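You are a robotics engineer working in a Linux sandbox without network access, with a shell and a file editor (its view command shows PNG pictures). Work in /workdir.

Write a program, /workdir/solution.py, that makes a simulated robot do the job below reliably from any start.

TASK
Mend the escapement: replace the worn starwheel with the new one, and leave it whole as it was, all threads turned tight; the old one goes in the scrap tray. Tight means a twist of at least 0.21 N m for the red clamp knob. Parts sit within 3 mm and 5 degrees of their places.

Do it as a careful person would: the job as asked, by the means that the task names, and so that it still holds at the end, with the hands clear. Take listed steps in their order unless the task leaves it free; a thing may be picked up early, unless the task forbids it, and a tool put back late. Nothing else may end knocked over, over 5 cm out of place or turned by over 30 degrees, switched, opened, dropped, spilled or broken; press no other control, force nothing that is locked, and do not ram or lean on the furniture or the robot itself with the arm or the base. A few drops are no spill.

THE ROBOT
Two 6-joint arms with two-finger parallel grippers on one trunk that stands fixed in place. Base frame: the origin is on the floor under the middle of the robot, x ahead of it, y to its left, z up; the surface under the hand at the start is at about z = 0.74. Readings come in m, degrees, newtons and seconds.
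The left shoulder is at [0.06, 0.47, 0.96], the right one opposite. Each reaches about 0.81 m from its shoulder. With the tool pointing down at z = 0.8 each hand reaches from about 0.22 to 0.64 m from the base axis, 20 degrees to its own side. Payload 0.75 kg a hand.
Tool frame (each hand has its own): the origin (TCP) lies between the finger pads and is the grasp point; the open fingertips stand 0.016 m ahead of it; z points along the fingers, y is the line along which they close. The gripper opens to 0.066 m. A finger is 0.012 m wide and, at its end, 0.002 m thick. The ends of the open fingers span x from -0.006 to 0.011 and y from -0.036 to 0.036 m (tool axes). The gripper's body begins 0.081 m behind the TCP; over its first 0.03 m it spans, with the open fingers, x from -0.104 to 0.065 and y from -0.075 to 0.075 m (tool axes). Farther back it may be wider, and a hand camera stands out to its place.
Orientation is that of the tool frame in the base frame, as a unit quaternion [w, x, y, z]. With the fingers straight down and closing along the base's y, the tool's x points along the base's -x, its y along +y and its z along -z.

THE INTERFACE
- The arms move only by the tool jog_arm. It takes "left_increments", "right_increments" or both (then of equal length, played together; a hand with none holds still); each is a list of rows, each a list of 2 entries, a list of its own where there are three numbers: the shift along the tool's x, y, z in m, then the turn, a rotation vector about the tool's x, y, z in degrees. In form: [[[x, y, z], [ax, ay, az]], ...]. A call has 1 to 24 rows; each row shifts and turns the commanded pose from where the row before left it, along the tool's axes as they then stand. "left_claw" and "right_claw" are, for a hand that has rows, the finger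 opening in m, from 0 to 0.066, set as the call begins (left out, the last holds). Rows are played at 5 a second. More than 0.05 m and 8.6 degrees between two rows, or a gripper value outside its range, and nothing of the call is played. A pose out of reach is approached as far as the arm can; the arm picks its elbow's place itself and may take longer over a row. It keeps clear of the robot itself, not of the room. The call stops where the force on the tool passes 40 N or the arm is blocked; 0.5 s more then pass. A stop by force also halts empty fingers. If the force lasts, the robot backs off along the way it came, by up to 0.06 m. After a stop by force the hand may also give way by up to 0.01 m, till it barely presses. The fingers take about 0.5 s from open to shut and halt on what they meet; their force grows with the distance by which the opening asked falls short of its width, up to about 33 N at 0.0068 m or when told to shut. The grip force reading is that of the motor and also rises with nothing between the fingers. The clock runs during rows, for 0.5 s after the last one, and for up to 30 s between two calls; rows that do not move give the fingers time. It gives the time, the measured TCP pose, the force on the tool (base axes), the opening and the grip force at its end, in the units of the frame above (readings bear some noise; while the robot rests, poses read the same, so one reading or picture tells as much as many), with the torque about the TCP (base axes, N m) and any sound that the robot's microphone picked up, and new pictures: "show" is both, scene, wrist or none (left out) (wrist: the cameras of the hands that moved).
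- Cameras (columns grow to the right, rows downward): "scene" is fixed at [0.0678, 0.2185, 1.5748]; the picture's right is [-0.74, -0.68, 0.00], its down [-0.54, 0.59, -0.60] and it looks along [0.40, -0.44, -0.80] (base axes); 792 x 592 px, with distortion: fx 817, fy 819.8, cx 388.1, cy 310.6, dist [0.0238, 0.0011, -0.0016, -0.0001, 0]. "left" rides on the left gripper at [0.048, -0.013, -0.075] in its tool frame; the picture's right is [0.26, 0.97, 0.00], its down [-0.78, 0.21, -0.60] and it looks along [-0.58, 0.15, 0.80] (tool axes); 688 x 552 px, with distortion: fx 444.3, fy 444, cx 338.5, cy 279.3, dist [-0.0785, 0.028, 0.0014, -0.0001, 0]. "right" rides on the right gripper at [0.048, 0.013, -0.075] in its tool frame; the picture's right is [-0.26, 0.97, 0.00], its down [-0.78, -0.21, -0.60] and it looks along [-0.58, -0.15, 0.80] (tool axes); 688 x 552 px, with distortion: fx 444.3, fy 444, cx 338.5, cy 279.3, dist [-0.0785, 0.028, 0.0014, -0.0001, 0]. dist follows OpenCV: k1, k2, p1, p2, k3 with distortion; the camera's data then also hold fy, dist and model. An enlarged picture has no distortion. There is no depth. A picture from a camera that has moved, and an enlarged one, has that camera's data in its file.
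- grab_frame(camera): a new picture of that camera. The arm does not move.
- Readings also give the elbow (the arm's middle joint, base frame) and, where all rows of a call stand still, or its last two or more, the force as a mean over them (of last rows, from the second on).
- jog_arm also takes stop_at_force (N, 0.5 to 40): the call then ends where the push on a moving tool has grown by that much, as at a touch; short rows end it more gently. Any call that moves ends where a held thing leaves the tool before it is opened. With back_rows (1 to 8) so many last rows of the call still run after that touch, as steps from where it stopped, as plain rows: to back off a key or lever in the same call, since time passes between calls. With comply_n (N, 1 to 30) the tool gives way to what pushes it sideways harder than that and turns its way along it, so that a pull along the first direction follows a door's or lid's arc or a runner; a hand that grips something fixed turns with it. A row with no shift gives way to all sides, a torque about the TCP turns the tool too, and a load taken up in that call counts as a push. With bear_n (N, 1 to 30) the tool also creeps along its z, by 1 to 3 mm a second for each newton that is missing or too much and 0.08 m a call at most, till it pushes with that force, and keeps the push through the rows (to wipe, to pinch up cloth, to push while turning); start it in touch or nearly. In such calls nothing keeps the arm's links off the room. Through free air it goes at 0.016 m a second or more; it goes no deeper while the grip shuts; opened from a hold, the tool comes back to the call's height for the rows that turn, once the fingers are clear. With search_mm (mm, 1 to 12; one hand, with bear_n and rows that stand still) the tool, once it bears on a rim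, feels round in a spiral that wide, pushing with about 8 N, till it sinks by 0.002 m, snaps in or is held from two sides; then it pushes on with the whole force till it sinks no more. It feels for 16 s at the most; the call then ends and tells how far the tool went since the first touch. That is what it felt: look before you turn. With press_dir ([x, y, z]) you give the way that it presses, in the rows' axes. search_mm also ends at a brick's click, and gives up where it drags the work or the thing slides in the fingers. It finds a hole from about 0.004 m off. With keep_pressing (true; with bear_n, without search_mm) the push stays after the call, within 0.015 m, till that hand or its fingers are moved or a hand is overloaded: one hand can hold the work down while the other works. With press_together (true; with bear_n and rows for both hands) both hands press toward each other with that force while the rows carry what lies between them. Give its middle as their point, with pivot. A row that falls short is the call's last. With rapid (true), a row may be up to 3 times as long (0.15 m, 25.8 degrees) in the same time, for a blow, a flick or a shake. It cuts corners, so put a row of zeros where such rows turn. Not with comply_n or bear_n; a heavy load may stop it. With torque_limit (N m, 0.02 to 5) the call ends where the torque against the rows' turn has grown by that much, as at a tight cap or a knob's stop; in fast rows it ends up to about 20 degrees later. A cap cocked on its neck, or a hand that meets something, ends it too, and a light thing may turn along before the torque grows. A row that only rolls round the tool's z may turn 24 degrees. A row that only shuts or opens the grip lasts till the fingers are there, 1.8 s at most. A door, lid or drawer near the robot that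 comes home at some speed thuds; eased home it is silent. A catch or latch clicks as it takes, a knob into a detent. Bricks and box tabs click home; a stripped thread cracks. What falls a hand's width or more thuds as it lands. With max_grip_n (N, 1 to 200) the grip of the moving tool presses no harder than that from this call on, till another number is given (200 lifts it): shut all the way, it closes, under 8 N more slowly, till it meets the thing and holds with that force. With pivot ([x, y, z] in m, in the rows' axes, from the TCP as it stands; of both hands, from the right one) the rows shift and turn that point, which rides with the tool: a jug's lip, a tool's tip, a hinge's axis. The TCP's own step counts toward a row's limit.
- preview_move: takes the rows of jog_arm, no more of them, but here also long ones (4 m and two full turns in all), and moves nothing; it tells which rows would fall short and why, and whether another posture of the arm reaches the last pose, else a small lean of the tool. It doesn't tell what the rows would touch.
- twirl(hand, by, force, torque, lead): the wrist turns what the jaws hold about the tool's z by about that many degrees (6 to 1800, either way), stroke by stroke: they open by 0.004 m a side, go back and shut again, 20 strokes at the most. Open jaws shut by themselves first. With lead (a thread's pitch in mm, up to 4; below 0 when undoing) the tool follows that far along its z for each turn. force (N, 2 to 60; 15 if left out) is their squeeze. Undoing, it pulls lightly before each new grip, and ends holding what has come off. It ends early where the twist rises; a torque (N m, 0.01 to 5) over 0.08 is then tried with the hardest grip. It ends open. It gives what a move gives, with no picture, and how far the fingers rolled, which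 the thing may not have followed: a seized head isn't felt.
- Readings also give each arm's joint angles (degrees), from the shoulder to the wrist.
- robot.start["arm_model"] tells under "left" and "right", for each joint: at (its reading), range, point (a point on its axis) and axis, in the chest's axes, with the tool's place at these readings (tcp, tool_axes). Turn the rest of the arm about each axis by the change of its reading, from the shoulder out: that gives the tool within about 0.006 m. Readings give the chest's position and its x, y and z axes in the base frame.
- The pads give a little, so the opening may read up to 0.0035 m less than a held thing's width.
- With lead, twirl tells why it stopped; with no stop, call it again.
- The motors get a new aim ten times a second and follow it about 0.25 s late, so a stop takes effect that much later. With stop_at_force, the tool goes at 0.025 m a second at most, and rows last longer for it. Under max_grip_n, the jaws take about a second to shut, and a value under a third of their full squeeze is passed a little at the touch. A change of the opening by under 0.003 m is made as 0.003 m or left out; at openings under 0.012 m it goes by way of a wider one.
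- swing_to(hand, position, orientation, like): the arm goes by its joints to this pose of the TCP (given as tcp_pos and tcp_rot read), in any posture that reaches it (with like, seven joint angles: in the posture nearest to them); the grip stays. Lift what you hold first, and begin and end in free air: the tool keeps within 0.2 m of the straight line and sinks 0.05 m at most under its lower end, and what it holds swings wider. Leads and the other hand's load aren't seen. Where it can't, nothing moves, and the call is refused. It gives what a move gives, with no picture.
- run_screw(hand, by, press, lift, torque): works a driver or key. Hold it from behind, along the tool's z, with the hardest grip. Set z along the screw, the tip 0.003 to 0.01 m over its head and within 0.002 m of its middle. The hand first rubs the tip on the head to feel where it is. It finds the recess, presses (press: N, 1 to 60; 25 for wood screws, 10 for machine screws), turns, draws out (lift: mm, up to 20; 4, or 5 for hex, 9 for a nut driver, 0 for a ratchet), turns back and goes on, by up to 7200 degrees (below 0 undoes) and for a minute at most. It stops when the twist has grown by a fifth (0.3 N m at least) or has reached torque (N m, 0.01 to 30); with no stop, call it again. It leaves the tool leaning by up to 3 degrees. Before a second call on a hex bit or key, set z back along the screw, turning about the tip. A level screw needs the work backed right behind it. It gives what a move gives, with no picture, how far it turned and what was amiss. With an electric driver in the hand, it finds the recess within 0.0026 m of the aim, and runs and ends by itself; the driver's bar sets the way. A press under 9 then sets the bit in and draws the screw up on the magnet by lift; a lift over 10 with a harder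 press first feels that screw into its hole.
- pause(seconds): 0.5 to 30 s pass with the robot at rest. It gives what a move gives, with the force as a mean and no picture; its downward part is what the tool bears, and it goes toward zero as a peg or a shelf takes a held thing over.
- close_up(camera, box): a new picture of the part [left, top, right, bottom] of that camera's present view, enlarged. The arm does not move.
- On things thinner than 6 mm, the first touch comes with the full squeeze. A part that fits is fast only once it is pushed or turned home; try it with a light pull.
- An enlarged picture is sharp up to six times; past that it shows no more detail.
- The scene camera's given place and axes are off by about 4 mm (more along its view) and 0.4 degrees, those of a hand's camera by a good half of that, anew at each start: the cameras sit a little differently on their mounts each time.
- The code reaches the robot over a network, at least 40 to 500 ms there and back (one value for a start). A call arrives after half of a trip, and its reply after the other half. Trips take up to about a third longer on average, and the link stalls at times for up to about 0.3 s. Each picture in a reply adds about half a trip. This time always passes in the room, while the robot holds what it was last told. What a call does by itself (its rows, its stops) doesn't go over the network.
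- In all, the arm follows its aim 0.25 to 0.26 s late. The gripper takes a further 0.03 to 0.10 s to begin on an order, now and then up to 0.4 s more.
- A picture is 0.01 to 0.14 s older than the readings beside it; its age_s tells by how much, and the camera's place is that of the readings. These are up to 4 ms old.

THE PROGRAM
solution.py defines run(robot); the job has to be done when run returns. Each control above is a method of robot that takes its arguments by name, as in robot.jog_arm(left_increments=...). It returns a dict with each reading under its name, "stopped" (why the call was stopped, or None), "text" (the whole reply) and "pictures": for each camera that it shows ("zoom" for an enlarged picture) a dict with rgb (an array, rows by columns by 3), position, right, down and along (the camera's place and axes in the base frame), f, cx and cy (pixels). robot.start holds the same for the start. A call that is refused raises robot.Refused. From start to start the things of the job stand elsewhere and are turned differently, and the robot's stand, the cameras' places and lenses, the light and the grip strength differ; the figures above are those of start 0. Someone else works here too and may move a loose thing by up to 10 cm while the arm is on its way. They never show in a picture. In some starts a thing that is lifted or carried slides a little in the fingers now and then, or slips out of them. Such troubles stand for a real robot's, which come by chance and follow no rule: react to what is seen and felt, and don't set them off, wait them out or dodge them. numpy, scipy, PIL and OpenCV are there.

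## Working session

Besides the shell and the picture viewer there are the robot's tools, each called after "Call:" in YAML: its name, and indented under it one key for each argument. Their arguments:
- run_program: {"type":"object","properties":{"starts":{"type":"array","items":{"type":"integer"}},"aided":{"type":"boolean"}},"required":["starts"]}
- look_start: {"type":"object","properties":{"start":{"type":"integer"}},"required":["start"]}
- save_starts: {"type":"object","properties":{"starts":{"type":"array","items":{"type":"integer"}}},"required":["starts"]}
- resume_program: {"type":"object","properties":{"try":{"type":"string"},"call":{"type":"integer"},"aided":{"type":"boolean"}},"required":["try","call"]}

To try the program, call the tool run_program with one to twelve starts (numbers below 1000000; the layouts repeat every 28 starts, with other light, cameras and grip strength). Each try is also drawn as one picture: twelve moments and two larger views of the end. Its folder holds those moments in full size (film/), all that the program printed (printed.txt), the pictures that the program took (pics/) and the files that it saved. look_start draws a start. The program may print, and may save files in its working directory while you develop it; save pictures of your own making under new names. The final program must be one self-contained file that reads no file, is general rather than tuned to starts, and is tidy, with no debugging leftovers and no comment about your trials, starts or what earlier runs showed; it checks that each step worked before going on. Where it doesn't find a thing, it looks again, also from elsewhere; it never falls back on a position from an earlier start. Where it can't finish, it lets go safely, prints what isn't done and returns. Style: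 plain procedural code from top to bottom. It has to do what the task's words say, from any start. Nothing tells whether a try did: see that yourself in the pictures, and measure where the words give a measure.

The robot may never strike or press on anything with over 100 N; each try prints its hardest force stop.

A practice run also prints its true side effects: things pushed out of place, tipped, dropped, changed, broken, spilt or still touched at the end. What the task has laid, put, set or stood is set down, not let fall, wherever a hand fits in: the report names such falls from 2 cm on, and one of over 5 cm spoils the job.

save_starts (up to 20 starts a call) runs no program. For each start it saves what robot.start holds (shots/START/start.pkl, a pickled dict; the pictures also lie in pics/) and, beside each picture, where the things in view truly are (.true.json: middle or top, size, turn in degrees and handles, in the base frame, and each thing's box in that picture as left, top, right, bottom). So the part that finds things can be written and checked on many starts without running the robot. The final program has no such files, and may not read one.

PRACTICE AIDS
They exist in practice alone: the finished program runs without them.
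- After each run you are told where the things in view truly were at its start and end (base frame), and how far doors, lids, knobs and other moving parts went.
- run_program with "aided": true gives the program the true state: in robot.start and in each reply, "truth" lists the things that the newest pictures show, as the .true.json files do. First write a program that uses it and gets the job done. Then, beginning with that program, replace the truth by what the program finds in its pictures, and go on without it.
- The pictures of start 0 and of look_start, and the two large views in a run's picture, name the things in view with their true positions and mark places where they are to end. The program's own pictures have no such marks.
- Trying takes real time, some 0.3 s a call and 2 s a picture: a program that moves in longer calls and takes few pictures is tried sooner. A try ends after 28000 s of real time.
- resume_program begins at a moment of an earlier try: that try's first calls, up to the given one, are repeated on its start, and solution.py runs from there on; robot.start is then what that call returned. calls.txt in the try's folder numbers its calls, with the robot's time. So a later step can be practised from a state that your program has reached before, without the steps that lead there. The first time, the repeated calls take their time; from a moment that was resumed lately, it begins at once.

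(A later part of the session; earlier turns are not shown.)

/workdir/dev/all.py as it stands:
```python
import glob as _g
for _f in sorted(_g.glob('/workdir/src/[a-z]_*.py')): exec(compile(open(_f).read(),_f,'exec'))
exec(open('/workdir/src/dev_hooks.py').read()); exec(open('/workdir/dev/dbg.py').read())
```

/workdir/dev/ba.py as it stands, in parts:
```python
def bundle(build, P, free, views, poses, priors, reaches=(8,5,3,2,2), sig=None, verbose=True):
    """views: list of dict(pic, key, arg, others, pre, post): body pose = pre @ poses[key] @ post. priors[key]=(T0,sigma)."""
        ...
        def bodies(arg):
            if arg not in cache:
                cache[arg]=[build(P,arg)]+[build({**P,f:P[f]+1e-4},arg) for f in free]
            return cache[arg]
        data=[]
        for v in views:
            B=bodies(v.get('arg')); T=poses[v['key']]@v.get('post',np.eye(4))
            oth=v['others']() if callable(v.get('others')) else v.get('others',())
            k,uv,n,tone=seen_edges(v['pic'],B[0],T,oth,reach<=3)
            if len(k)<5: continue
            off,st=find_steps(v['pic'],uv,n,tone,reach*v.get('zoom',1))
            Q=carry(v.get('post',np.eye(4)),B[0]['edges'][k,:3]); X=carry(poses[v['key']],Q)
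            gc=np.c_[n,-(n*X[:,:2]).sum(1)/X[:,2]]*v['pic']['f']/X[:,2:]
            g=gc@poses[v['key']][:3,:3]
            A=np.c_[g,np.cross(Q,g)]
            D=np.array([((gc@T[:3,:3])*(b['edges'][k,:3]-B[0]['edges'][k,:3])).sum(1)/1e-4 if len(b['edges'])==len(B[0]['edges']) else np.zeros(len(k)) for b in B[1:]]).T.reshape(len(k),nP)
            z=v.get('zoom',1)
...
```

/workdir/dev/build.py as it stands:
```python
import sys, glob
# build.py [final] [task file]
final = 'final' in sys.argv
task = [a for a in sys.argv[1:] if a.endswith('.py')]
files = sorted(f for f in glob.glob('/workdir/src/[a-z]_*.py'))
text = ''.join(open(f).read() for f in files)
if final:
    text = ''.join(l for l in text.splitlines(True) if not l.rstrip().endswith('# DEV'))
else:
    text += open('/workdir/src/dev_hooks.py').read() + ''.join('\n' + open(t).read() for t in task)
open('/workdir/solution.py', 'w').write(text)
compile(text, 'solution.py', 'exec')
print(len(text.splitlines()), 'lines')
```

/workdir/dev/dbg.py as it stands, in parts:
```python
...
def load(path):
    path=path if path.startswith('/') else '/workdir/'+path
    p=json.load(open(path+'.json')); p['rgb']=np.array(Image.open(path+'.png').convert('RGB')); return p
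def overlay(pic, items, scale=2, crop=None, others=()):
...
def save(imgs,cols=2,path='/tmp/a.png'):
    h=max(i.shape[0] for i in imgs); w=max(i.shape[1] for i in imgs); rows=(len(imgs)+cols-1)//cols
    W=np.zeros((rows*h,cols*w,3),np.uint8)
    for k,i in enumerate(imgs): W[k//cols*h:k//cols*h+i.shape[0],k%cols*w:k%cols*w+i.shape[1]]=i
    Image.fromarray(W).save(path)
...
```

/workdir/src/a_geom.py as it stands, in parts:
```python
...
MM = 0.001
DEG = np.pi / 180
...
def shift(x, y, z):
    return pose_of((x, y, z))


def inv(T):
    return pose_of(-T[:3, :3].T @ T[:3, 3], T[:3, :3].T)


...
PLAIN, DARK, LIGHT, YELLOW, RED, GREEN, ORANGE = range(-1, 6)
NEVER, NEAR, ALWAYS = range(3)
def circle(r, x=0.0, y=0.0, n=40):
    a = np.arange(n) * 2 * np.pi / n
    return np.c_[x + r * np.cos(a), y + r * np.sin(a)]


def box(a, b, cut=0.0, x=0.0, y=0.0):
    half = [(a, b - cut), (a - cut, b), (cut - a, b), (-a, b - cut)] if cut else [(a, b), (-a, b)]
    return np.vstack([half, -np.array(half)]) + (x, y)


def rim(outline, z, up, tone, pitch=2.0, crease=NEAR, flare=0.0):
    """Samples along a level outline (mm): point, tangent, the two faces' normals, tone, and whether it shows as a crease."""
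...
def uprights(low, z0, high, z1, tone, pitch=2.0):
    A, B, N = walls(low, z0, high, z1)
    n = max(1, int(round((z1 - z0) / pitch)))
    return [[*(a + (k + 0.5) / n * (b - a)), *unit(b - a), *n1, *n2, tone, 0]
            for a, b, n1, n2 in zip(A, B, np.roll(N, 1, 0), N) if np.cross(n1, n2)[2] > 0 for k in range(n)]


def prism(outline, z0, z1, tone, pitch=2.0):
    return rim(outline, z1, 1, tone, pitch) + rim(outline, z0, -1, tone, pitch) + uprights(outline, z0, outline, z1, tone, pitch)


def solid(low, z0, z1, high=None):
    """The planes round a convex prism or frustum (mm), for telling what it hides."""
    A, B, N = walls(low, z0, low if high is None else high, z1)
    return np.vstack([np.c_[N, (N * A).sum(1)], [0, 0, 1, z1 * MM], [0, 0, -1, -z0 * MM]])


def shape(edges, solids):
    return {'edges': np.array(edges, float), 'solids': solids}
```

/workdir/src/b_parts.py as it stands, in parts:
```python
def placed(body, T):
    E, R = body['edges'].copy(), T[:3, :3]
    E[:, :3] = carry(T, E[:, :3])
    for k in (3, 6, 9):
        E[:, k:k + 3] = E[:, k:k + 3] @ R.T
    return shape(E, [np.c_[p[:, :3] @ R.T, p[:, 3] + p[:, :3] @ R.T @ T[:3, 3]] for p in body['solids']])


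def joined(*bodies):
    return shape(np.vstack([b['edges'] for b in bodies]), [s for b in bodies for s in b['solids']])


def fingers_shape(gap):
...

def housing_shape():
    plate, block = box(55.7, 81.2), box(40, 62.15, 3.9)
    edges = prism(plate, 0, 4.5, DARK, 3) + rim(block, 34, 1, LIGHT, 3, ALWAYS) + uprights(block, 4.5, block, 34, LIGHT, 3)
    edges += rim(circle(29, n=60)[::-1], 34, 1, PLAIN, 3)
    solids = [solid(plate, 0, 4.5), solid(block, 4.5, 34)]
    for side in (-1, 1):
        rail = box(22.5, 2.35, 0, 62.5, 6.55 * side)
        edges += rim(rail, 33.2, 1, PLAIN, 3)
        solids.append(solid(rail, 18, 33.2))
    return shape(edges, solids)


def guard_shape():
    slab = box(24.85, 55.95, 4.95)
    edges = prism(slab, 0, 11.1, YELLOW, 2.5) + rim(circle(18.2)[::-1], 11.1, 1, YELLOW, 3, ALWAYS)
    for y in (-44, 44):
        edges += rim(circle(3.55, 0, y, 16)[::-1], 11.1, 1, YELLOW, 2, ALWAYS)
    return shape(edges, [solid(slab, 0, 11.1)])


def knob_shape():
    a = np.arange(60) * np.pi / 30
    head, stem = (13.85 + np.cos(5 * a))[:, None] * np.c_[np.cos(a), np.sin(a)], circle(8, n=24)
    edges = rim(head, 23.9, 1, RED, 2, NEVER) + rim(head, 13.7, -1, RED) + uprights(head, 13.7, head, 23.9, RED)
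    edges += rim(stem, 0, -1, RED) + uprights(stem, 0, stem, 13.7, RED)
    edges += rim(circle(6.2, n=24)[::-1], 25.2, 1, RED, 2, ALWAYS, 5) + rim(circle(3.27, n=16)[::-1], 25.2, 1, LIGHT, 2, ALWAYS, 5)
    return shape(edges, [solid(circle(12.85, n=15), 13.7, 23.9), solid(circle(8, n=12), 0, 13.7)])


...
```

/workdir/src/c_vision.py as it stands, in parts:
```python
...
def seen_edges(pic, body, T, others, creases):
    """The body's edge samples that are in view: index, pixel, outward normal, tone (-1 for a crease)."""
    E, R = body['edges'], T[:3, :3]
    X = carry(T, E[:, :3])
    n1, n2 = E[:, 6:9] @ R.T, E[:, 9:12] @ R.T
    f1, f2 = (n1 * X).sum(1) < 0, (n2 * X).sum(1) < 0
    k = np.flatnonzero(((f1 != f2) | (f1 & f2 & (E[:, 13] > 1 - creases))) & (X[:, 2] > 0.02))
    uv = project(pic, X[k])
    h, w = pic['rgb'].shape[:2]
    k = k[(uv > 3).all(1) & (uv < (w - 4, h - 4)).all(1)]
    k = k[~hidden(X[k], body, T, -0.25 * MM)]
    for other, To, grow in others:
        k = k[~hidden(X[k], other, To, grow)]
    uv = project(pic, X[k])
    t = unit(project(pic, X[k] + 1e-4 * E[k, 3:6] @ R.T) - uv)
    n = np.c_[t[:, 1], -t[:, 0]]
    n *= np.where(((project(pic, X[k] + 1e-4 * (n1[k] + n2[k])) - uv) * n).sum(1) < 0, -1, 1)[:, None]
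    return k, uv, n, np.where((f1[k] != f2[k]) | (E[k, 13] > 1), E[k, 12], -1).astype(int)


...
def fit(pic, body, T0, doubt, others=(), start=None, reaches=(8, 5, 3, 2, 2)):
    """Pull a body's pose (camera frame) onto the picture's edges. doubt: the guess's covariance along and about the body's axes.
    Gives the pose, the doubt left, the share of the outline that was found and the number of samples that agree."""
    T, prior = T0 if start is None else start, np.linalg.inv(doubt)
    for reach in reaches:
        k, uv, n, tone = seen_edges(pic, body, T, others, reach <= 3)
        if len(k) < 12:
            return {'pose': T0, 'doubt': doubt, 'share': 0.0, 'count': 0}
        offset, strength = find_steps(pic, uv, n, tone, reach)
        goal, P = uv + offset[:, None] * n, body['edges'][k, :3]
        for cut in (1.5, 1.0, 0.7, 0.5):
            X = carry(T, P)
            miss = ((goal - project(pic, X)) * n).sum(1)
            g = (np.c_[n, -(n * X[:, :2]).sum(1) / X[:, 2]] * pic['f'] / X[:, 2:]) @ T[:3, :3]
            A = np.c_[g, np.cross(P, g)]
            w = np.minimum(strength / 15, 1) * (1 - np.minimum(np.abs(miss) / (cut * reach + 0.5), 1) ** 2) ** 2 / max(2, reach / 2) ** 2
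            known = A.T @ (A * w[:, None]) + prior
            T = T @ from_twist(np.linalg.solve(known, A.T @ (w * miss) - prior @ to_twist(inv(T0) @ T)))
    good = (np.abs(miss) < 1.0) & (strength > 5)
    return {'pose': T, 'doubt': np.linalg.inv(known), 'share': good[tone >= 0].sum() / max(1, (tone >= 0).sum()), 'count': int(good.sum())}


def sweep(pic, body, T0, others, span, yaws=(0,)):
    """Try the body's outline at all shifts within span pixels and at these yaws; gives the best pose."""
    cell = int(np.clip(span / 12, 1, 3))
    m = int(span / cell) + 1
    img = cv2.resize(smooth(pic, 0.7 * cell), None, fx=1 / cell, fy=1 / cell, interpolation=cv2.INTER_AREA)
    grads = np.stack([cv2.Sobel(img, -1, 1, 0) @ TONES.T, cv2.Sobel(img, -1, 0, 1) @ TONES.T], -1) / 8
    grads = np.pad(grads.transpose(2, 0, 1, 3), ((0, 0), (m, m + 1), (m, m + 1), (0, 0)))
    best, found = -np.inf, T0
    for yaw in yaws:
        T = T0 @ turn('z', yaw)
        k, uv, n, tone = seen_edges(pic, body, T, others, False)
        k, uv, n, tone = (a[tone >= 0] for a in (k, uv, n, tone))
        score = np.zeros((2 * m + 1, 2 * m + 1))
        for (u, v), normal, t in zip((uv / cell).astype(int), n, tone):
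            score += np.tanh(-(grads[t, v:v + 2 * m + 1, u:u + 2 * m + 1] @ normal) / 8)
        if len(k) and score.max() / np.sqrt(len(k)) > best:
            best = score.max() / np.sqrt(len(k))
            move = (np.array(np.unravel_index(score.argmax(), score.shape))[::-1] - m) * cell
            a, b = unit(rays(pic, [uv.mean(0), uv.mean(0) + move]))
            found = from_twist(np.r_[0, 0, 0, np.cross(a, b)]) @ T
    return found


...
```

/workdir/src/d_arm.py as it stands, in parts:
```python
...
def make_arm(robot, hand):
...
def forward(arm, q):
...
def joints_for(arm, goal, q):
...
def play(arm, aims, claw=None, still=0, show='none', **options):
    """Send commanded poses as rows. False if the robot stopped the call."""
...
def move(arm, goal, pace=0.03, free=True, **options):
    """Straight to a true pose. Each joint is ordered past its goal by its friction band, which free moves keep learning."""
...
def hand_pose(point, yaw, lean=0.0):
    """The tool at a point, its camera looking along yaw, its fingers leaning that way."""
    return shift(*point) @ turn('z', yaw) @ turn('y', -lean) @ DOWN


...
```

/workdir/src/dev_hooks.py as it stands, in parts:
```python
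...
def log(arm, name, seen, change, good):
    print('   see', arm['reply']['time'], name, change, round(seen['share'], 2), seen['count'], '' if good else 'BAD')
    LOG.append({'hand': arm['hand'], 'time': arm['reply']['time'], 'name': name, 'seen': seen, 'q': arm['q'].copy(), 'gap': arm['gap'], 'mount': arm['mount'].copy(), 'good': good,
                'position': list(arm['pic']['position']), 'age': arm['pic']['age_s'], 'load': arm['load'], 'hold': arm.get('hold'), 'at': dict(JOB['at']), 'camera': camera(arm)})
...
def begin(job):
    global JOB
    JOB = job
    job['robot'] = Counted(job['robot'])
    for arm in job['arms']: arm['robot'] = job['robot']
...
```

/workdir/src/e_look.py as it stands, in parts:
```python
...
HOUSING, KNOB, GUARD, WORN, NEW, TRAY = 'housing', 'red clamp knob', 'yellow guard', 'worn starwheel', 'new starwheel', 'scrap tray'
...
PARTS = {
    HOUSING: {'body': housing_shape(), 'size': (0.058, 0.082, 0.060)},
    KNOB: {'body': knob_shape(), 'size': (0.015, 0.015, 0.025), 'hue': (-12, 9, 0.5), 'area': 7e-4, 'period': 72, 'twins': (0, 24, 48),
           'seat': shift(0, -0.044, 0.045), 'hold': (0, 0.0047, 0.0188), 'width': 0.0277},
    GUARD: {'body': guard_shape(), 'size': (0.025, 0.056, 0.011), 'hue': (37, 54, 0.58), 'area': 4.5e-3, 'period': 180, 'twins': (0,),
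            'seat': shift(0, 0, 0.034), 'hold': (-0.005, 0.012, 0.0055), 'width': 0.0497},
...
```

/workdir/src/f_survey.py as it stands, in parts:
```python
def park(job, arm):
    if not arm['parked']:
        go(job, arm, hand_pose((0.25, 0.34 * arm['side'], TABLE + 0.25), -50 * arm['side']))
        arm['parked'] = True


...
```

View /tmp/a.png

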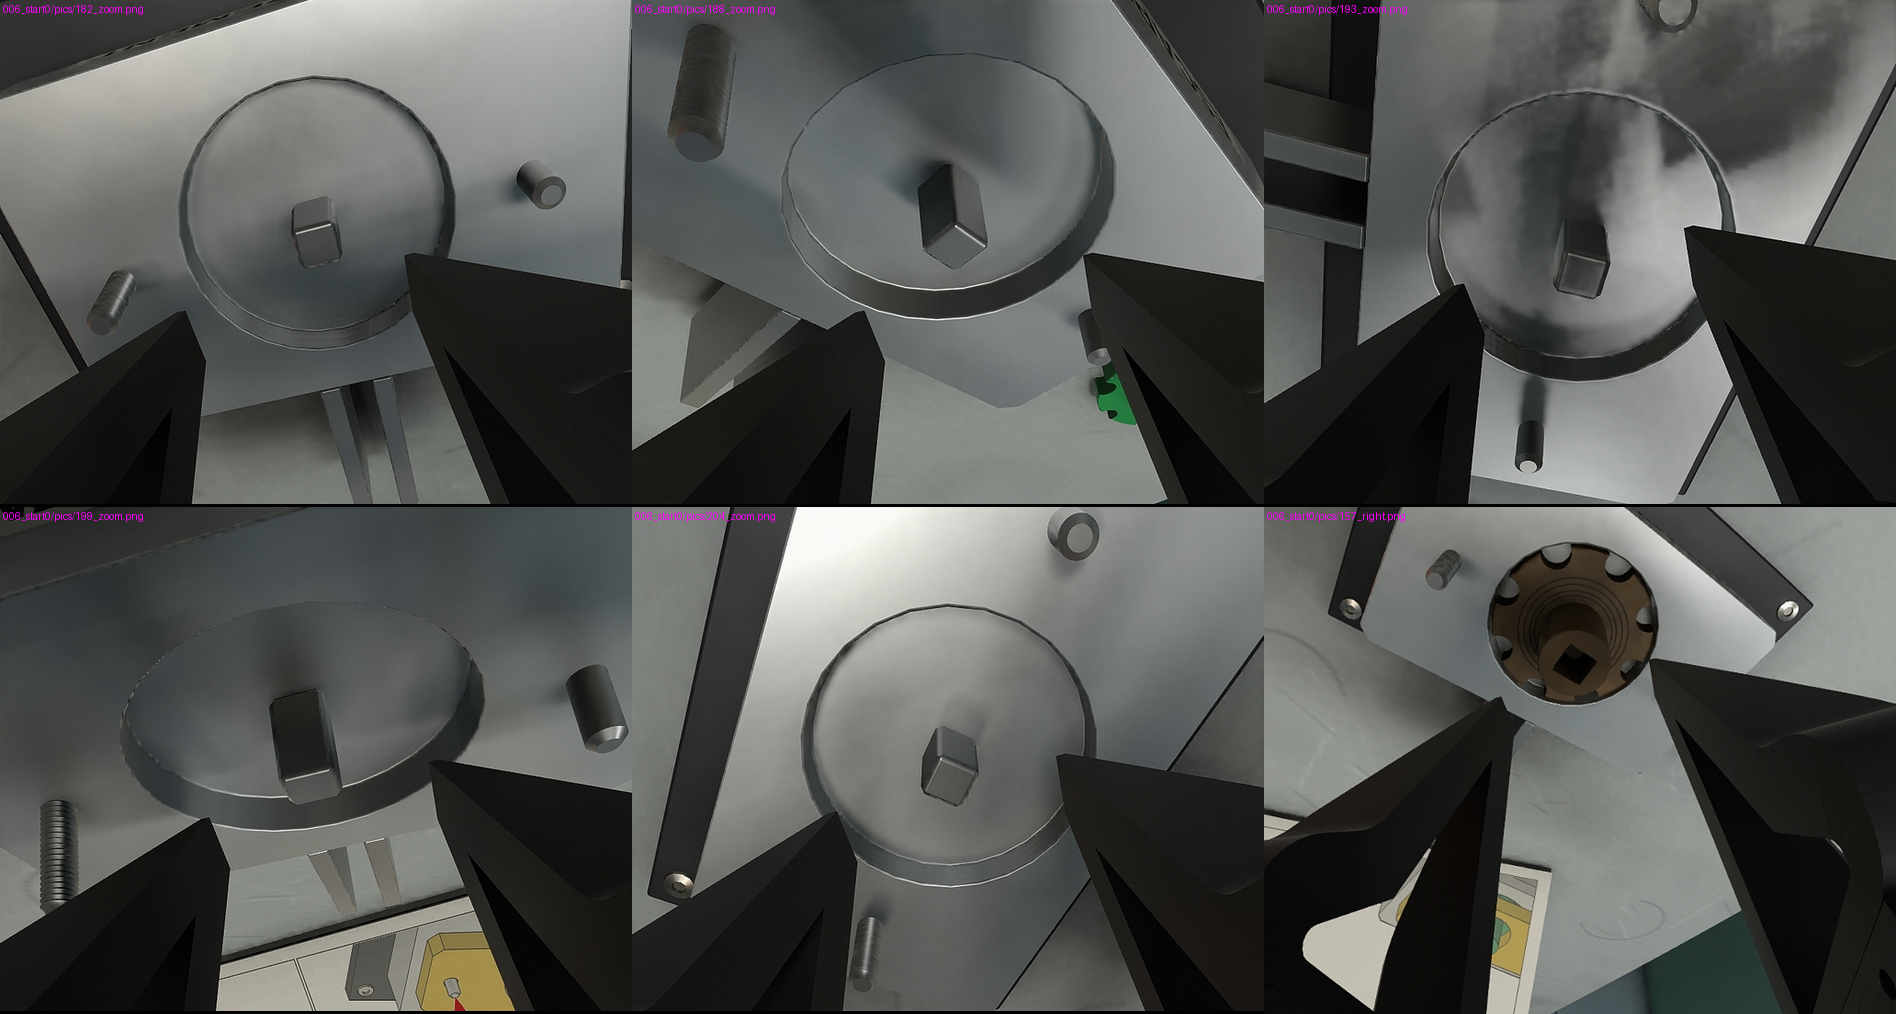

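```bash
cd /workdir; python - <<'EOF'
s=open('src/c_vision.py').read()
s=s.replace('''index, pixel, outward normal, tone (-1 for a crease)."""''','''index, pixel, outward normal, tone, and whether the edge is sure to show."""''')
s=s.replace('''    return k, uv, n, np.where((f1[k] != f2[k]) | (E[k, 13] > 1), E[k, 12], -1).astype(int)''','''    sure = (f1[k] != f2[k]) | (E[k, 13] == ALWAYS)
    return k, uv, n, np.where(sure, E[k, 12], PLAIN).astype(int), sure''')
s=s.replace("k, uv, n, tone = seen_edges(pic, body, T, others, reach <= 3)","k, uv, n, tone, sure = seen_edges(pic, body, T, others, reach <= 3)")
s=s.replace("good[tone >= 0].sum() / max(1, (tone >= 0).sum())","good[sure].sum() / max(1, sure.sum())")
s=s.replace('''        k, uv, n, tone = seen_edges(pic, body, T, others, False)
        k, uv, n, tone = (a[tone >= 0] for a in (k, uv, n, tone))
''','''        k, uv, n, tone, _ = seen_edges(pic, body, T, others, False)
''')
s=s.replace('''            score += np.tanh(-(grads[t, v:v + 2 * m + 1, u:u + 2 * m + 1] @ normal) / 8)''','''            step = np.tanh(-(grads[max(t, 0), v:v + 2 * m + 1, u:u + 2 * m + 1] @ normal) / 8)
            score += step if t != PLAIN else 0.5 * np.abs(step)''')
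open('src/c_vision.py','w').write(s)
for f in ('dev/dbg.py','dev/ba.py'):
    s=open(f).read().replace('k,uv,n,tone=seen','k,uv,n,tone,sure=seen'); open(f,'w').write(s)
EOF
cat >> dev/dbg.py <<'EOF'
import glob
def run_log(run):
    d=pickle.load(open(f'/workdir/runs/{run}/log.pkl','rb')); metas=[(f[:-5],json.load(open(f))) for f in sorted(glob.glob(f'/workdir/runs/{run}/pics/*.json')) if 'true' not in f]
    for e in d['log']:
        m=[f for f,j in metas if f.endswith(e['hand']) and np.allclose(j['position'],e['position'],atol=1e-6) and abs(j.get('age_s',0)-e['age'])<1e-6]
        e['file']=m[0] if m else None
    return d
EOF
cat > /tmp/t4.py <<'EOF'
exec(open('/workdir/dev/all.py').read()); exec(open('/workdir/dev/ba.py').read())
d=run_log('006_start0')
def peg(r,top,ch,y,z0=34):
    o=circle(r,0,y,16); return rim(circle(r-ch,0,y,12),top,1,PLAIN,2,ALWAYS,1)+uprights(o,z0,o,top-ch,PLAIN,1.5)+rim(o,z0,-1,PLAIN,2)
def build(P,arg):
    plate, block = box(P['pa'],P['pb']), box(P['ha'],P['hb'],P['hc'])
    E = prism(plate, 0, P['ph'], DARK, 3) + rim(block, 34, 1, PLAIN, 3, ALWAYS) + uprights(block, P['ph'], block, 34, PLAIN, 3)+rim(block,P['ph'],-1,PLAIN,3)
    E += rim(circle(P['pr'], n=60)[::-1], 34, 1, PLAIN, 3)
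    S = [solid(plate, 0, P['ph']), solid(block, P['ph'], 34)]
    for side in (-1, 1):
        rail = box((P['rx']-40)/2, P['rw'], 0, (P['rx']+40)/2, P['ry'] * side)
        E += rim(rail, P['rz'], 1, PLAIN, 3); S.append(solid(rail, 18, P['rz']))
        for sy in (-1,1): E+=rim(circle(P['sr'],side*P['sa'],sy*P['sb'],16),P['sh'],1,LIGHT,2,ALWAYS,5)
    E+=peg(P['nr'],P['nt'],P['nc'],P['ny'])+peg(P['tr'],P['tt'],P['tc'],-P['ty'])
    S+=[solid(circle(P['nr'],0,P['ny'],8),34,P['nt']-P['nc']),solid(circle(P['tr'],0,-P['ty'],8),34,P['tt']-P['tc'])]
    sq=box(P['qa'],P['qa']); E+=rim(sq,P['qt'],1,PLAIN,1.3,ALWAYS)+uprights(sq,34,sq,P['qt'],PLAIN,1.5); S.append(solid(sq,26,P['qt']))
    b=shape(E,S)
    if arg:
        slab=box(25,56,P['gc']); G=prism(slab,0,11,YELLOW,2.5)+rim(circle(P['gr'])[::-1],11,1,YELLOW,3,ALWAYS)+rim(circle(P['gs'],0,44,16)[::-1],11,1,YELLOW,2,ALWAYS)
        b=joined(b,placed(shape(G,[solid(slab,0,11)]),shift(0,0,.034)))
    return b
P=dict(pa=55.7,pb=81.2,ph=4.5,ha=40,hb=62.15,hc=3.9,pr=29,rx=85,rw=2.35,ry=6.55,rz=33.2,sr=3.5,sa=47.5,sb=73,sh=6.5,nr=3,nt=46,nc=1.2,ny=44,tr=3,tt=56,tc=.6,ty=44,qa=4,qt=43,gc=4.9,gr=18.1,gs=3.5)
views=[];poses={};pri={}
for e in d['log']:
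    if e['name']!=HOUSING or e['seen']['count']<60 or not e['file']: continue
    if 30<e['time']<158 and e['time']>45: continue
    pic=load(e['file']); key=e['file']; poses[key]=e['seen']['pose']; pri[key]=(poses[key],[.003]*3+[.03]*3)
    g=GUARD in e['at'] and e['at'][GUARD][2,3]>0.76
    C=e['at'][HOUSING]@inv(poses[key])
    oth=[(PARTS[n]['body'],inv(C)@(T if n!=WORN or T[2,3]<.76 else e['at'][HOUSING]@PARTS[n]['seat']),.5*MM) for n,T in e['at'].items() if n!=HOUSING and not (n==GUARD and g)]+[(fingers_shape(e['gap']),inv(e['mount']),.001)]
    if e['load']: oth.append((PARTS[e['load']]['body'],inv(e['mount'])@e['hold'],.002))
    views.append(dict(pic=pic,key=key,arg=g,others=oth))
print(len(views))
for it in range(2): P,poses=bundle(build,P,list(P),views,poses,pri,reaches=(8,5,3,2,2) if it==0 else (3,2,2))
pickle.dump((P,poses),open('/tmp/P6.pkl','wb'))
save([overlay(v['pic'],[(build(P,v['arg']),poses[v['key']])],1.35,others=v['others']) for v in views[-5:]+views[1:2]],2)
EOF
python /tmp/t4.py
```

```text
19
inl 0.93 rms 0.34 {'pa': '55.12~0.03', 'pb': '80.24~0.05', 'ph': '7.48~0.06', 'ha': '39.95~0.02', 'hb': '62.09~0.03', 'hc': '3.87~0.07', 'pr': '28.95~0.02', 'rx': '85.10~0.09', 'rw': '2.33~0.02', 'ry': '6.53~0.02', 'rz': '34.23~0.06', 'sr': '2.91~0.04', 'sa': '47.79~0.06', 'sb': '72.75~0.09', 'sh': '9.99~0.10', 'nr': '2.99~0.03', 'nt': '46.34~0.06', 'nc': '1.14~0.04', 'ny': '44.20~0.04', 'tr': '3.03~0.01', 'tt': '54.46~0.09', 'tc': '0.96~0.02', 'ty': '44.15~0.03', 'qa': '4.02~0.02', 'qt': '42.10~0.07', 'gc': '4.97~0.05', 'gr': '18.28~0.02', 'gs': '3.71~0.05'}
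inl 0.93 rms 0.34 {'pa': '55.12~0.03', 'pb': '80.23~0.05', 'ph': '7.50~0.06', 'ha': '39.94~0.02', 'hb': '62.09~0.03', 'hc': '3.87~0.07', 'pr': '28.95~0.02', 'rx': '85.10~0.09', 'rw': '2.33~0.02', 'ry': '6.53~0.02', 'rz': '34.23~0.06', 'sr': '2.93~0.04', 'sa': '47.73~0.06', 'sb': '72.95~0.09', 'sh': '9.82~0.11', 'nr': '2.99~0.03', 'nt': '46.34~0.06', 'nc': '1.13~0.04', 'ny': '44.20~0.04', 'tr': '3.03~0.01', 'tt': '54.45~0.09', 'tc': '0.96~0.02', 'ty': '44.15~0.03', 'qa': '4.02~0.02', 'qt': '42.10~0.07', 'gc': '4.97~0.05', 'gr': '18.28~0.02', 'gs': '3.71~0.05'}
```

View /tmp/a.png

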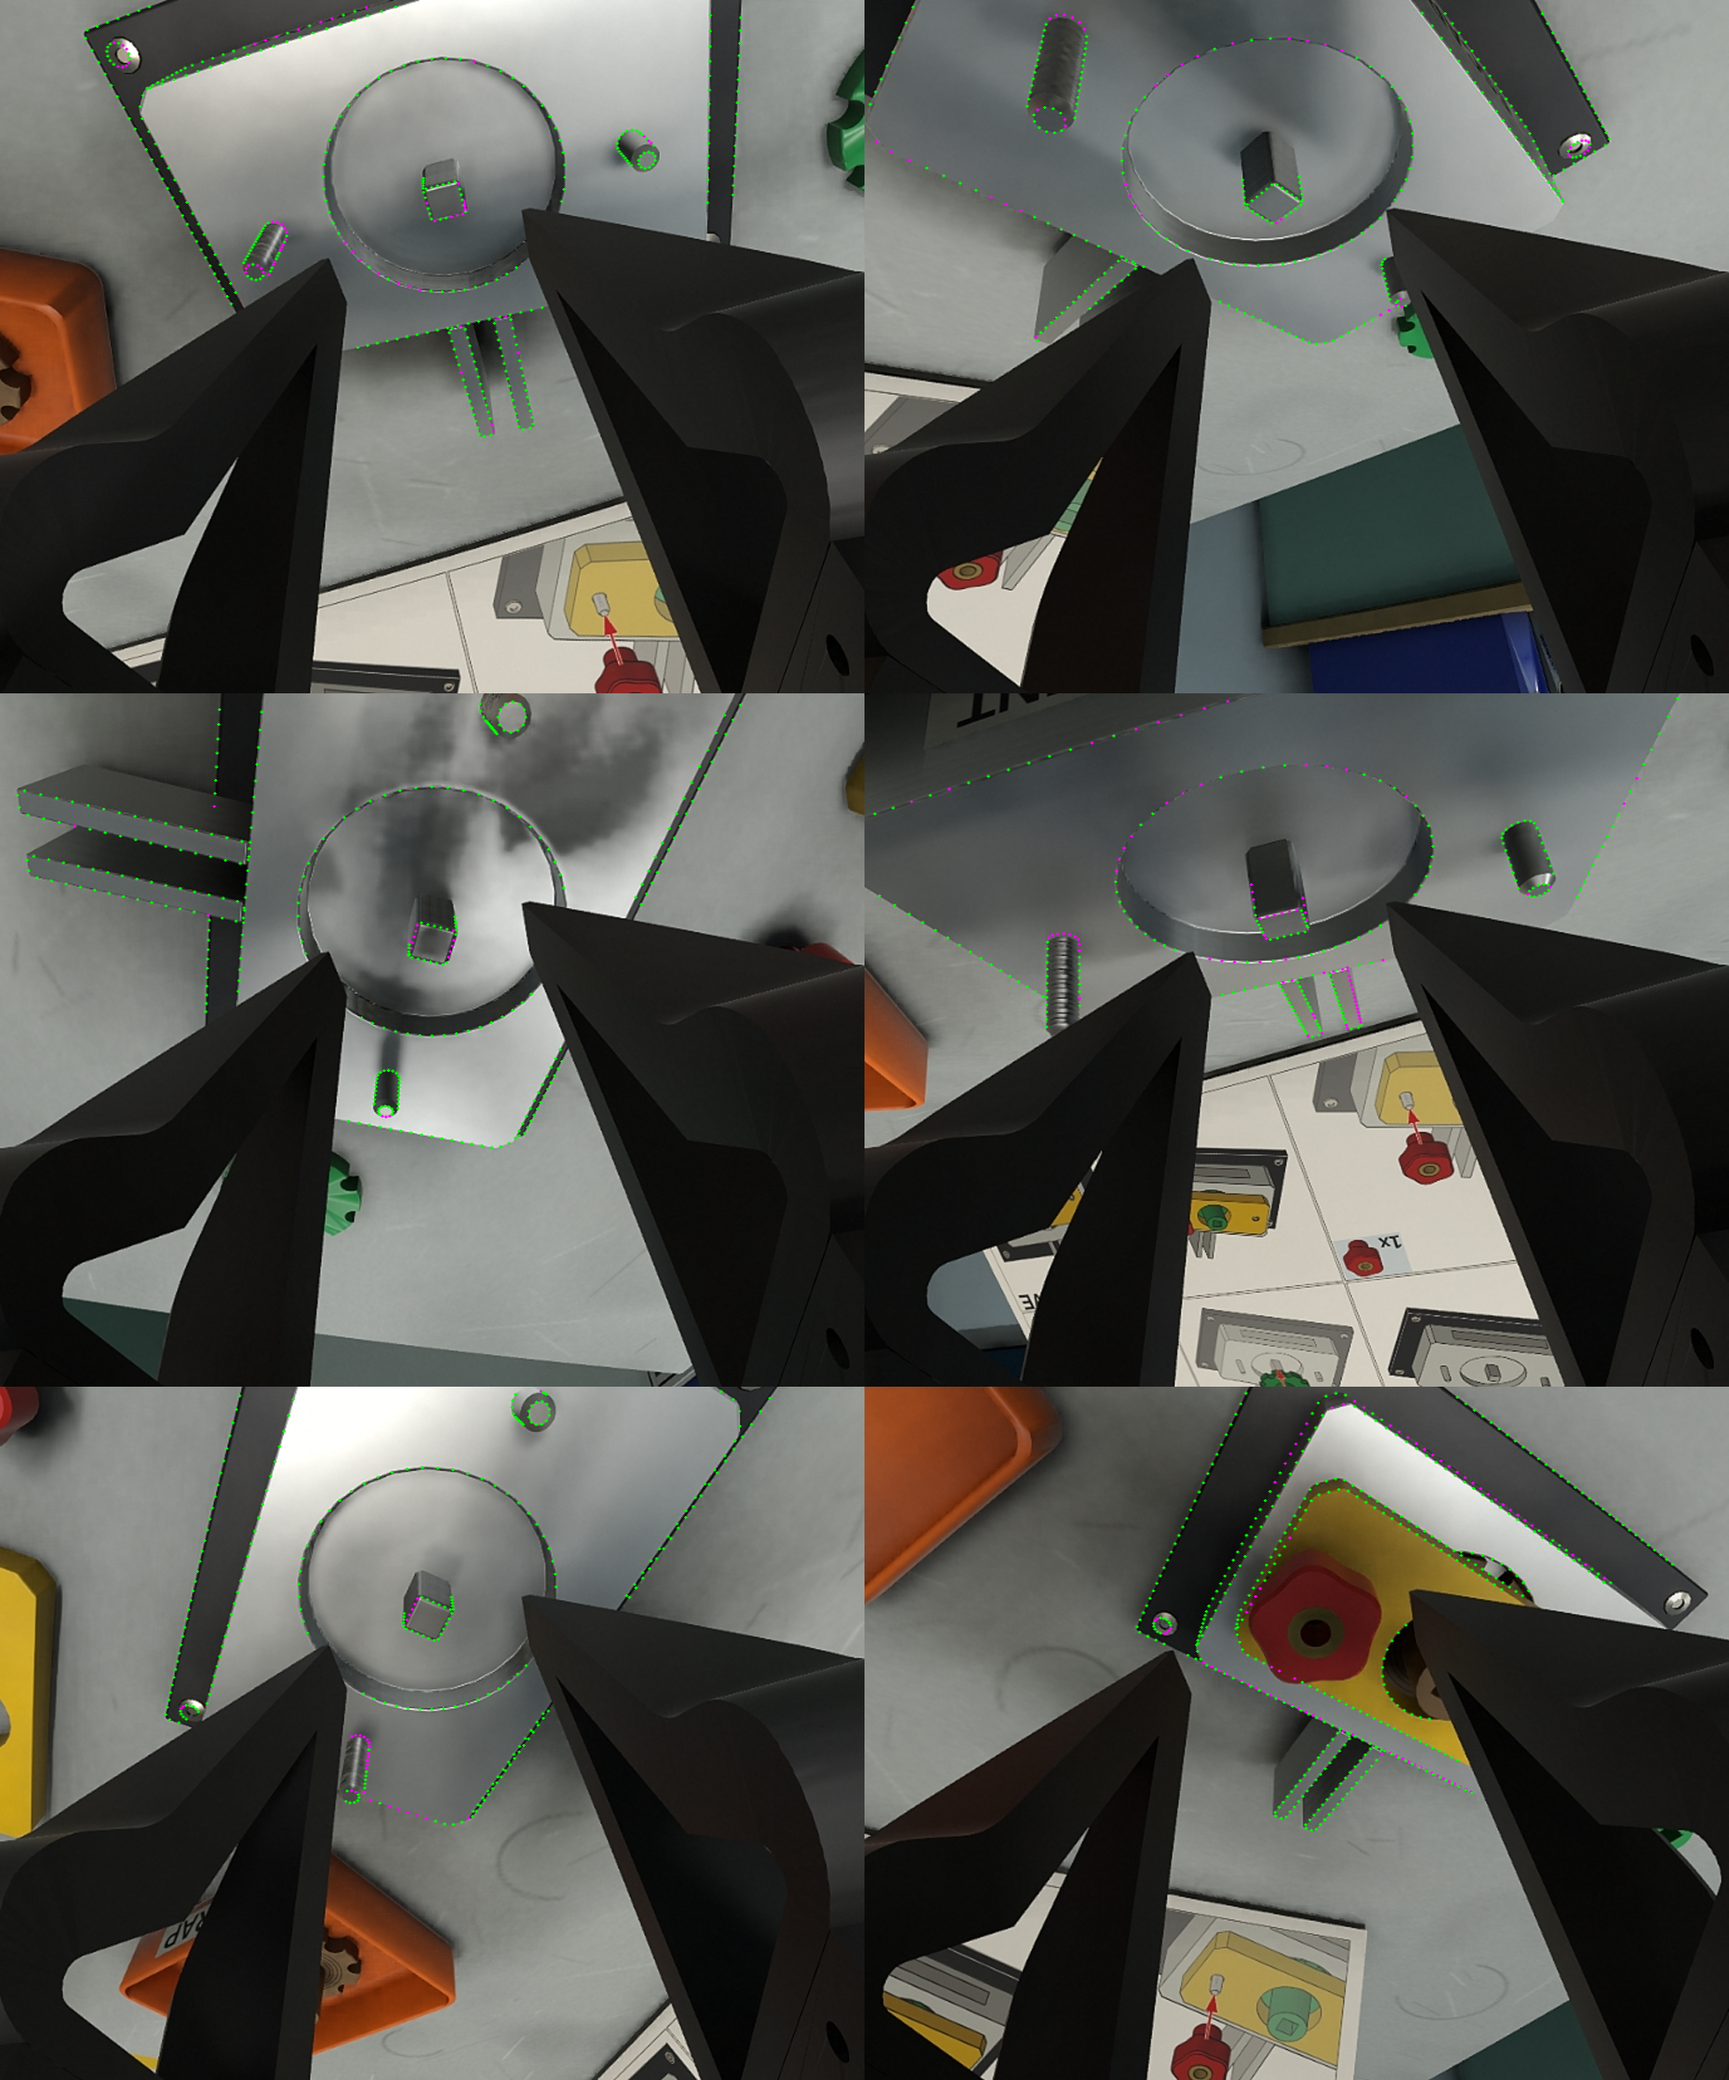

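```bash
cd /workdir; python - <<'EOF'
s=open('src/b_parts.py').read()
a=s.index('def housing_shape'); b=s.index('def knob_shape')
s=s[:a]+'''def housing_shape():
    plate, block, shaft = box(55.05, 80.15), box(39.95, 62, 3.9), box(4, 4)
    edges = prism(plate, 0, 7.5, DARK, 3) + rim(block, 34, 1, PLAIN, 3) + uprights(block, 7.5, block, 34, PLAIN, 3)
    edges += rim(circle(28.95, n=60)[::-1], 34, 1, PLAIN, 3) + rim(shaft, 42, 1, PLAIN, 1.6) + uprights(shaft, 34, shaft, 42, PLAIN)
    solids = [solid(plate, 0, 7.5), solid(block, 7.5, 34), solid(shaft, 34, 42)]
    for side, top in ((1, 46.2), (-1, 54.3)):
        rail, peg = box(22.5, 2.33, 0, 62.5, 6.52 * side), circle(3, 0, 44.1 * side, 16)
        edges += rim(rail, 34.1, 1, PLAIN, 3) + uprights(peg, 34, peg, top - 1, PLAIN) + rim(circle(1.95, 0, 44.1 * side, 8), top, 1, PLAIN, flare=1)
        solids += [solid(rail, 18, 34.1), solid(peg[::2], 34, top - 1)]
    return shape(edges, solids)


def guard_shape():
    slab = box(24.95, 56, 4.95)
    edges = prism(slab, 0, 11, YELLOW, 2.5) + rim(circle(18.25)[::-1], 11, 1, YELLOW, 3, ALWAYS)
    for y in (-44.1, 44.1):
        edges += rim(circle(3.7, 0, y, 16)[::-1], 11, 1, YELLOW, 2, ALWAYS)
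    return shape(edges, [solid(slab, 0, 11)])


'''+s[b:]
open('src/b_parts.py','w').write(s)
EOF
cat > /tmp/t5.py <<'EOF'
exec(open('/workdir/dev/all.py').read())
import sys,types
d=run_log(sys.argv[1]); 
for arm in d['state']['arms']:
    if arm['hand']!=sys.argv[2]: continue
    arm['error']=np.zeros(9); prev=None; pc=None
    for c in d['calls']:
        if c['hand']!=arm['hand'] or c['aim'] is None: continue
        qc=joints_for(arm,c['aim'],c['q'])
        if prev is not None and np.abs(qc-pc).max()>1e-5 and not (29<c['time']<158):
            J=forward(arm,c['q'])[1]; tau=J.T@np.r_[c['force'],c['torque']]
            print(f"{c['time']:6.1f}",'dq',(c['q']-prev)[:5]/DEG,'cmd-q',(qc-c['q'])[:5]/DEG,'tau',tau[:5])
        prev=c['q']; pc=qc
EOF
python /tmp/t5.py 006_start0 right | cut -c1-170
```

```text
  14.2 dq [ 10.76  67.63 -72.66  -0.23   7.15] cmd-q [ 0.03  0.17 -0.    0.55  0.09] tau [0.16 0.56 1.54 0.04 1.16]
  15.2 dq [ 0.01  1.2   2.72  0.2  -4.17] cmd-q [ 0.06  0.03  1.36  0.51 -0.93] tau [ 0.34 -1.02 -0.56  0.09  0.05]
  18.6 dq [ 0.51  0.42  4.26 -1.   -5.45] cmd-q [ 0.21 -0.28  1.45  0.35 -1.05] tau [ 0.09 -0.95 -1.07  0.1  -0.42]
  19.7 dq [ 0.14  0.    0.39  0.21 -0.51] cmd-q [ 0.15 -1.83  1.13  0.6  -0.63] tau [-0.02 -0.25 -1.82 -0.06 -1.45]
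  20.7 dq [ 0.04 -0.18 -0.35 -0.08  0.48] cmd-q [-0.08 -1.98  0.57  0.55 -0.53] tau [-0.06  1.02  0.21  0.04 -0.34]
  23.4 dq [ 0.08  1.21 -0.13  0.39 -1.64] cmd-q [ 0.17  0.13  0.47  0.75 -0.7 ] tau [-0.4   0.44  1.52 -0.18  1.22]
  26.1 dq [-0.01  1.93  1.18  0.3  -2.93] cmd-q [-0.05  0.18  0.82  0.54 -0.41] tau [ 0.14 -0.51 -0.31  0.05 -0.03]
 158.5 dq [-0.01 -0.77 -0.24 -0.    0.85] cmd-q [ 0.06 -1.78 -0.05  0.45  0.14] tau [-0.03  1.47  0.27 -0.01 -0.52]
 159.7 dq [ 0.03 -0.42 -0.61 -0.02  1.1 ] cmd-q [ 0.02 -1.97  0.34  0.48 -0.3 ] tau [-0.03  1.69  0.52  0.03 -0.39]
 161.0 dq [ 0.   -0.79 -0.5  -0.    1.29] cmd-q [ 0.02 -1.91  0.32  0.47 -0.34] tau [-0.15  1.16  0.29 -0.03 -0.37]
 167.8 dq [12.5  -7.94 15.8  -0.   -7.17] cmd-q [ 0.01 -1.7   0.56  0.9  -0.31] tau [-0.07  0.42 -1.41  0.05 -1.25]
 169.0 dq [-0.43  4.99  1.09  0.19 -5.6 ] cmd-q [-0.12  0.16  0.79  0.83 -0.78] tau [ 0.39 -0.42 -0.16  0.14  0.1 ]
 171.4 dq [ 0.01  1.64  0.01  0.   -2.  ] cmd-q [ 0.38 -0.1   0.32  0.86 -0.38] tau [0.34 0.13 0.9  0.09 0.72]
 172.6 dq [ 0.06  1.2  -0.41 -0.01 -1.21] cmd-q [ 0.38  0.09  0.26  0.91 -0.48] tau [ 0.08 -0.98  0.83 -0.05  1.09]
 173.9 dq [-0.04  0.   -0.01  0.09 -0.11] cmd-q [ 0.2   0.55  1.13  0.83 -0.8 ] tau [-0.05 -5.39 -1.87 -0.01  0.69]
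 174.9 dq [ 0.01 -0.02  0.01  0.    0.01] cmd-q [ 0.13 -1.03  0.33  0.61 -0.22] tau [-0.21  0.44 -0.3  -0.12 -0.33]
 177.8 dq [ 0.01 -3.66 -1.06 -0.1   4.51] cmd-q [ 0.13 -2.18  0.68  0.68 -0.41] tau [-0.07  1.1   0.14 -0.02 -0.41]
 180.4 dq [ 0.03 -4.62 -0.64 -0.19  4.88] cmd-q [ 0.1  -1.42 -0.61  0.77  0.51] tau [ 0.17  1.07  0.25  0.11 -0.32]
 182.7 dq [ -9.57  16.08 -31.58  -0.62  16.33] cmd-q [ 0.18 -0.51  1.06  0.47 -0.63] tau [0.03 1.17 1.95 0.01 1.48]
 186.3 dq [ 0.68  0.31  4.41  0.29 -4.99] cmd-q [ 0.08  0.41  0.16  0.79 -0.03] tau [ 0.   -0.15  0.03 -0.04  0.12]
 187.3 dq [-0.57  0.52 -1.05  0.01  0.74] cmd-q [-0.1   0.3  -0.5   0.24  0.27] tau [-0.21  0.22  1.36 -0.    1.27]
 189.7 dq [ 0.34  0.88  0.62 -0.52 -1.77] cmd-q [ 0.14 -0.    1.09  0.56 -0.67] tau [-0.02 -0.72 -0.42  0.05 -0.01]
 192.1 dq [-0.05  1.06  2.2   0.22 -3.53] cmd-q [-0.16  0.41  0.18  0.71 -0.11] tau [ 0.05 -0.59 -0.33  0.    0.03]
 196.7 dq [ 0.02 -0.52 -1.18  0.01  2.03] cmd-q [-0.01 -2.44  0.39  0.56 -0.21] tau [ 0.18  2.18  0.63  0.03 -0.56]
 198.4 dq [ 0.04 -1.47 -1.38  0.01  2.91] cmd-q [-0.05 -2.55  0.78  0.54 -0.54] tau [-0.35  2.15  0.59 -0.13 -0.59]
 200.7 dq [ 0.   -0.06 -1.17  0.    1.26] cmd-q [ 0.01 -2.1   0.39  0.57 -0.24] tau [-0.62  1.49  0.5  -0.25 -0.33]
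 202.8 dq [  3.47 -31.85  59.29  -0.91 -28.34] cmd-q [-0.17 -1.55  0.79  0.78 -0.51] tau [-0.31  0.76 -1.15 -0.04 -0.94]
 204.0 dq [-0.27  6.52  1.67  0.31 -7.92] cmd-q [-0.41  0.38  0.21  1.05  0.16] tau [-0.12  0.36  0.23 -0.11  0.11]
 206.4 dq [-0.06  1.55 -0.7   0.11 -1.58] cmd-q [-0.11  0.26 -0.3   1.03 -0.24] tau [-0.08  0.53  1.18 -0.03  0.67]
 207.8 dq [ 0.01  1.2  -0.23  0.   -1.52] cmd-q [ 0.05  0.95 -0.11  0.81 -0.77] tau [ 0.04 -3.71  0.71  0.01  1.87]
 208.9 dq [-0.02  0.03 -0.11 -0.01  0.09] cmd-q [-0.18 -0.79  0.15  0.82 -0.05] tau [-0.11  0.33 -0.06  0.07 -0.26]
 212.0 dq [-0.08 -5.36 -0.01  0.01  4.58] cmd-q [-0.12 -1.18 -0.48  0.82  0.55] tau [-0.03  1.4   0.65 -0.01 -0.11]
 214.8 dq [ 0.02 -6.06 -1.66  0.11  7.35] cmd-q [-0.22 -1.04 -0.46  0.72  0.33] tau [-0.03  0.77 -0.   -0.08 -0.39]
 217.1 dq [ -2.82  29.57 -54.     0.19  22.88] cmd-q [-0.04  0.02  0.23  0.61 -0.34] tau [0.28 0.23 1.43 0.12 1.31]
 220.2 dq [ 0.5  -0.39  4.24 -0.1  -4.61] cmd-q [ 0.15 -1.92  0.84  0.49 -0.61] tau [ 0.23 -0.45 -2.22  0.01 -1.9 ]
 222.6 dq [ 0.02  0.7   1.07 -0.09 -1.73] cmd-q [-0.27  0.03  0.89  0.52 -0.7 ] tau [ 0.34 -0.8  -0.17  0.11  0.23]
 225.0 dq [-0.04  1.71  0.71  0.02 -2.5 ] cmd-q [-0.26 -0.19  1.35  0.72 -1.1 ] tau [-0.47 -0.62 -0.44 -0.11 -0.08]
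 229.5 dq [-0.03 -1.01 -0.71  0.09  1.8 ] cmd-q [-0.03 -2.11  0.4   0.64 -0.41] tau [-0.01  1.45  0.32  0.02 -0.45]
 231.2 dq [-0.01 -1.61 -1.   -0.    2.5 ] cmd-q [ 0.16 -2.    0.17  0.42 -0.18] tau [-0.26  1.48  0.48 -0.08 -0.3 ]
 233.6 dq [-0.02 -0.66 -1.   -0.01  1.73] cmd-q [-0.04 -2.11  0.31  0.73 -0.31] tau [-0.2   1.19  0.19 -0.07 -0.48]
 235.9 dq [-19.11 -23.5   42.01   1.1  -20.  ] cmd-q [ 0.08 -1.25  0.65  0.23 -0.5 ] tau [ 0.19 -0.18 -1.77  0.04 -1.07]
 237.1 dq [ 0.31  5.18  2.15 -0.7  -6.83] cmd-q [ 0.29  0.62  0.11  0.24 -0.06] tau [-0.17 -0.35 -0.23  0.    0.04]
 239.5 dq [ 0.    2.08 -0.49  0.1  -1.19] cmd-q [ 0.12  0.52 -0.44  0.6  -0.35] tau [-0.07  0.39  1.62 -0.05  1.  ]
 241.0 dq [-0.03  1.15 -0.04  0.09 -1.24] cmd-q [ 0.15  1.04  0.49  0.08 -1.07] tau [-0.48 -3.94 -0.61 -0.23  0.96]
 242.0 dq [ 0.   -0.01 -0.07  0.2   0.22] cmd-q [ 0.09 -0.46 -0.01  0.21 -0.28] tau [0.28 0.2  0.76 0.02 0.37]
 245.1 dq [ 0.02 -4.34 -0.85  0.01  4.85] cmd-q [ 0.08 -1.16 -0.35  0.13  0.13] tau [ 0.14  1.04  0.22 -0.02 -0.28]
 247.6 dq [ 0.06 -2.93 -1.22  0.02  4.  ] cmd-q [ 0.04 -1.21 -0.39  0.1   0.17] tau [-0.59  1.38  0.58 -0.23 -0.13]
 250.0 dq [ 18.95  28.43 -52.48  -0.92  30.91] cmd-q [ 0.06  0.11  0.17  0.51 -0.3 ] tau [-0.04  1.09  1.99 -0.01  1.6 ]
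 251.1 dq [-0.36  0.58  1.36 -0.39 -2.13] cmd-q [-0.05 -0.01  1.12  0.43 -0.88] tau [-1.06 -0.99 -0.47 -0.29  0.1 ]
 253.9 dq [ 0.   -0.28 -2.29 -0.    2.56] cmd-q [ 0.12 -2.48  0.93  0.62 -0.38] tau [ 0.44  0.25 -0.33  0.09 -0.58]
 256.8 dq [ -1.48 -19.97  40.8    8.81 -45.52] cmd-q [-0.14 -1.5   0.37  1.02 -0.2 ] tau [ 0.35  0.75 -0.94  0.06 -0.77]
 258.0 dq [-0.07  3.63  0.7   0.69 -3.71] cmd-q [-0.11  0.47 -0.13  1.37 -0.62] tau [ 0.19 -0.56  0.36 -0.03  0.43]
 261.3 dq [ 0.03 -3.63 -0.57 -1.21  4.  ] cmd-q [ 0.05 -1.44 -0.53  0.98  0.29] tau [ 0.07  0.91  0.22  0.01 -0.16]
 264.2 dq [  1.84  20.38 -42.05  -7.79  46.07] cmd-q [ 0.12 -0.38  0.95  0.38 -0.66] tau [-0.03  1.26  1.98  0.01  1.56]
 265.4 dq [-0.22  0.87  4.66 -0.01 -5.93] cmd-q [-0.09  0.16  0.52  0.2  -0.39] tau [ 0.25 -0.61 -0.34  0.15  0.01]
 268.5 dq [ 0.04 -1.47 -3.6  -0.09  5.09] cmd-q [ 0.01 -2.2   0.39  0.77 -0.04] tau [-0.46  1.28  0.31 -0.2  -0.44]
 273.0 dq [ 10.   -14.81  35.   -39.   -32.39] cmd-q [ 0.17 -1.97  0.92  0.33 -0.92] tau [ 1.29  0.5  -1.36  0.07 -1.28]
 274.2 dq [ 0.01  4.54  1.1  -3.1  -4.08] cmd-q [-0.2  -0.13  0.89  0.48 -1.11] tau [-0.03 -0.8  -0.42 -0.09  0.06]
 277.4 dq [ 0.02 -4.89 -0.66  2.89  3.95] cmd-q [-0.03 -1.72 -0.05  1.01 -0.22] tau [ 0.33  1.    0.27  0.09 -0.29]
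 280.3 dq [-10.    14.72 -34.95  39.41  31.93] cmd-q [-0.09 -0.07  0.23  0.65 -0.03] tau [-0.57 -0.49 -0.03 -0.25  0.26]
 281.3 dq [ 0.1   1.55  2.31 -0.4  -3.57] cmd-q [ 0.21 -0.3   1.38  0.39 -1.03] tau [-0.31 -0.46 -0.07 -0.1   0.22]
```

```bash
cd /workdir; cat > /tmp/exp1.py <<'EOF'
def run(robot):
    job = {'robot': robot, 'arms': [make_arm(robot, hand) for hand in ('left', 'right')], 'at': {}}
    begin(job)
    park(job, job['arms'][0]); arm = job['arms'][1]
    move(arm, hand_pose((0.44, -0.03, 0.90), 49)); move(arm, hand_pose((0.44, -0.03, 0.84), 49))
    out = []
    def step(tag, d):
        play(arm, [shift(*d) @ arm['aim']], still=1)
        r = arm['reply']
        out.append((tag, arm['aim'].copy(), r['right_tcp_pos'], r['right_tcp_rot'], r['right_joint angles'], r['right_force'], r['right_wrist_torque'], r['right_elbow']))
    b = 49 * DEG
    for tag, d in (('r', np.array([np.cos(b), np.sin(b), 0])), ('t', np.array([-np.sin(b), np.cos(b), 0]))):
        for s in [1] * 14 + [-1] * 22 + [1] * 8: step(tag, s * d * 0.0005)
    for s in [-1] * 12 + [1] * 35 + [-1] * 30: step('z', (0, 0, s * 0.001))
    pickle.dump(out, open('steps.pkl', 'wb'))
EOF
python dev/build.py /tmp/exp1.py
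```

```text
1014 lines
```

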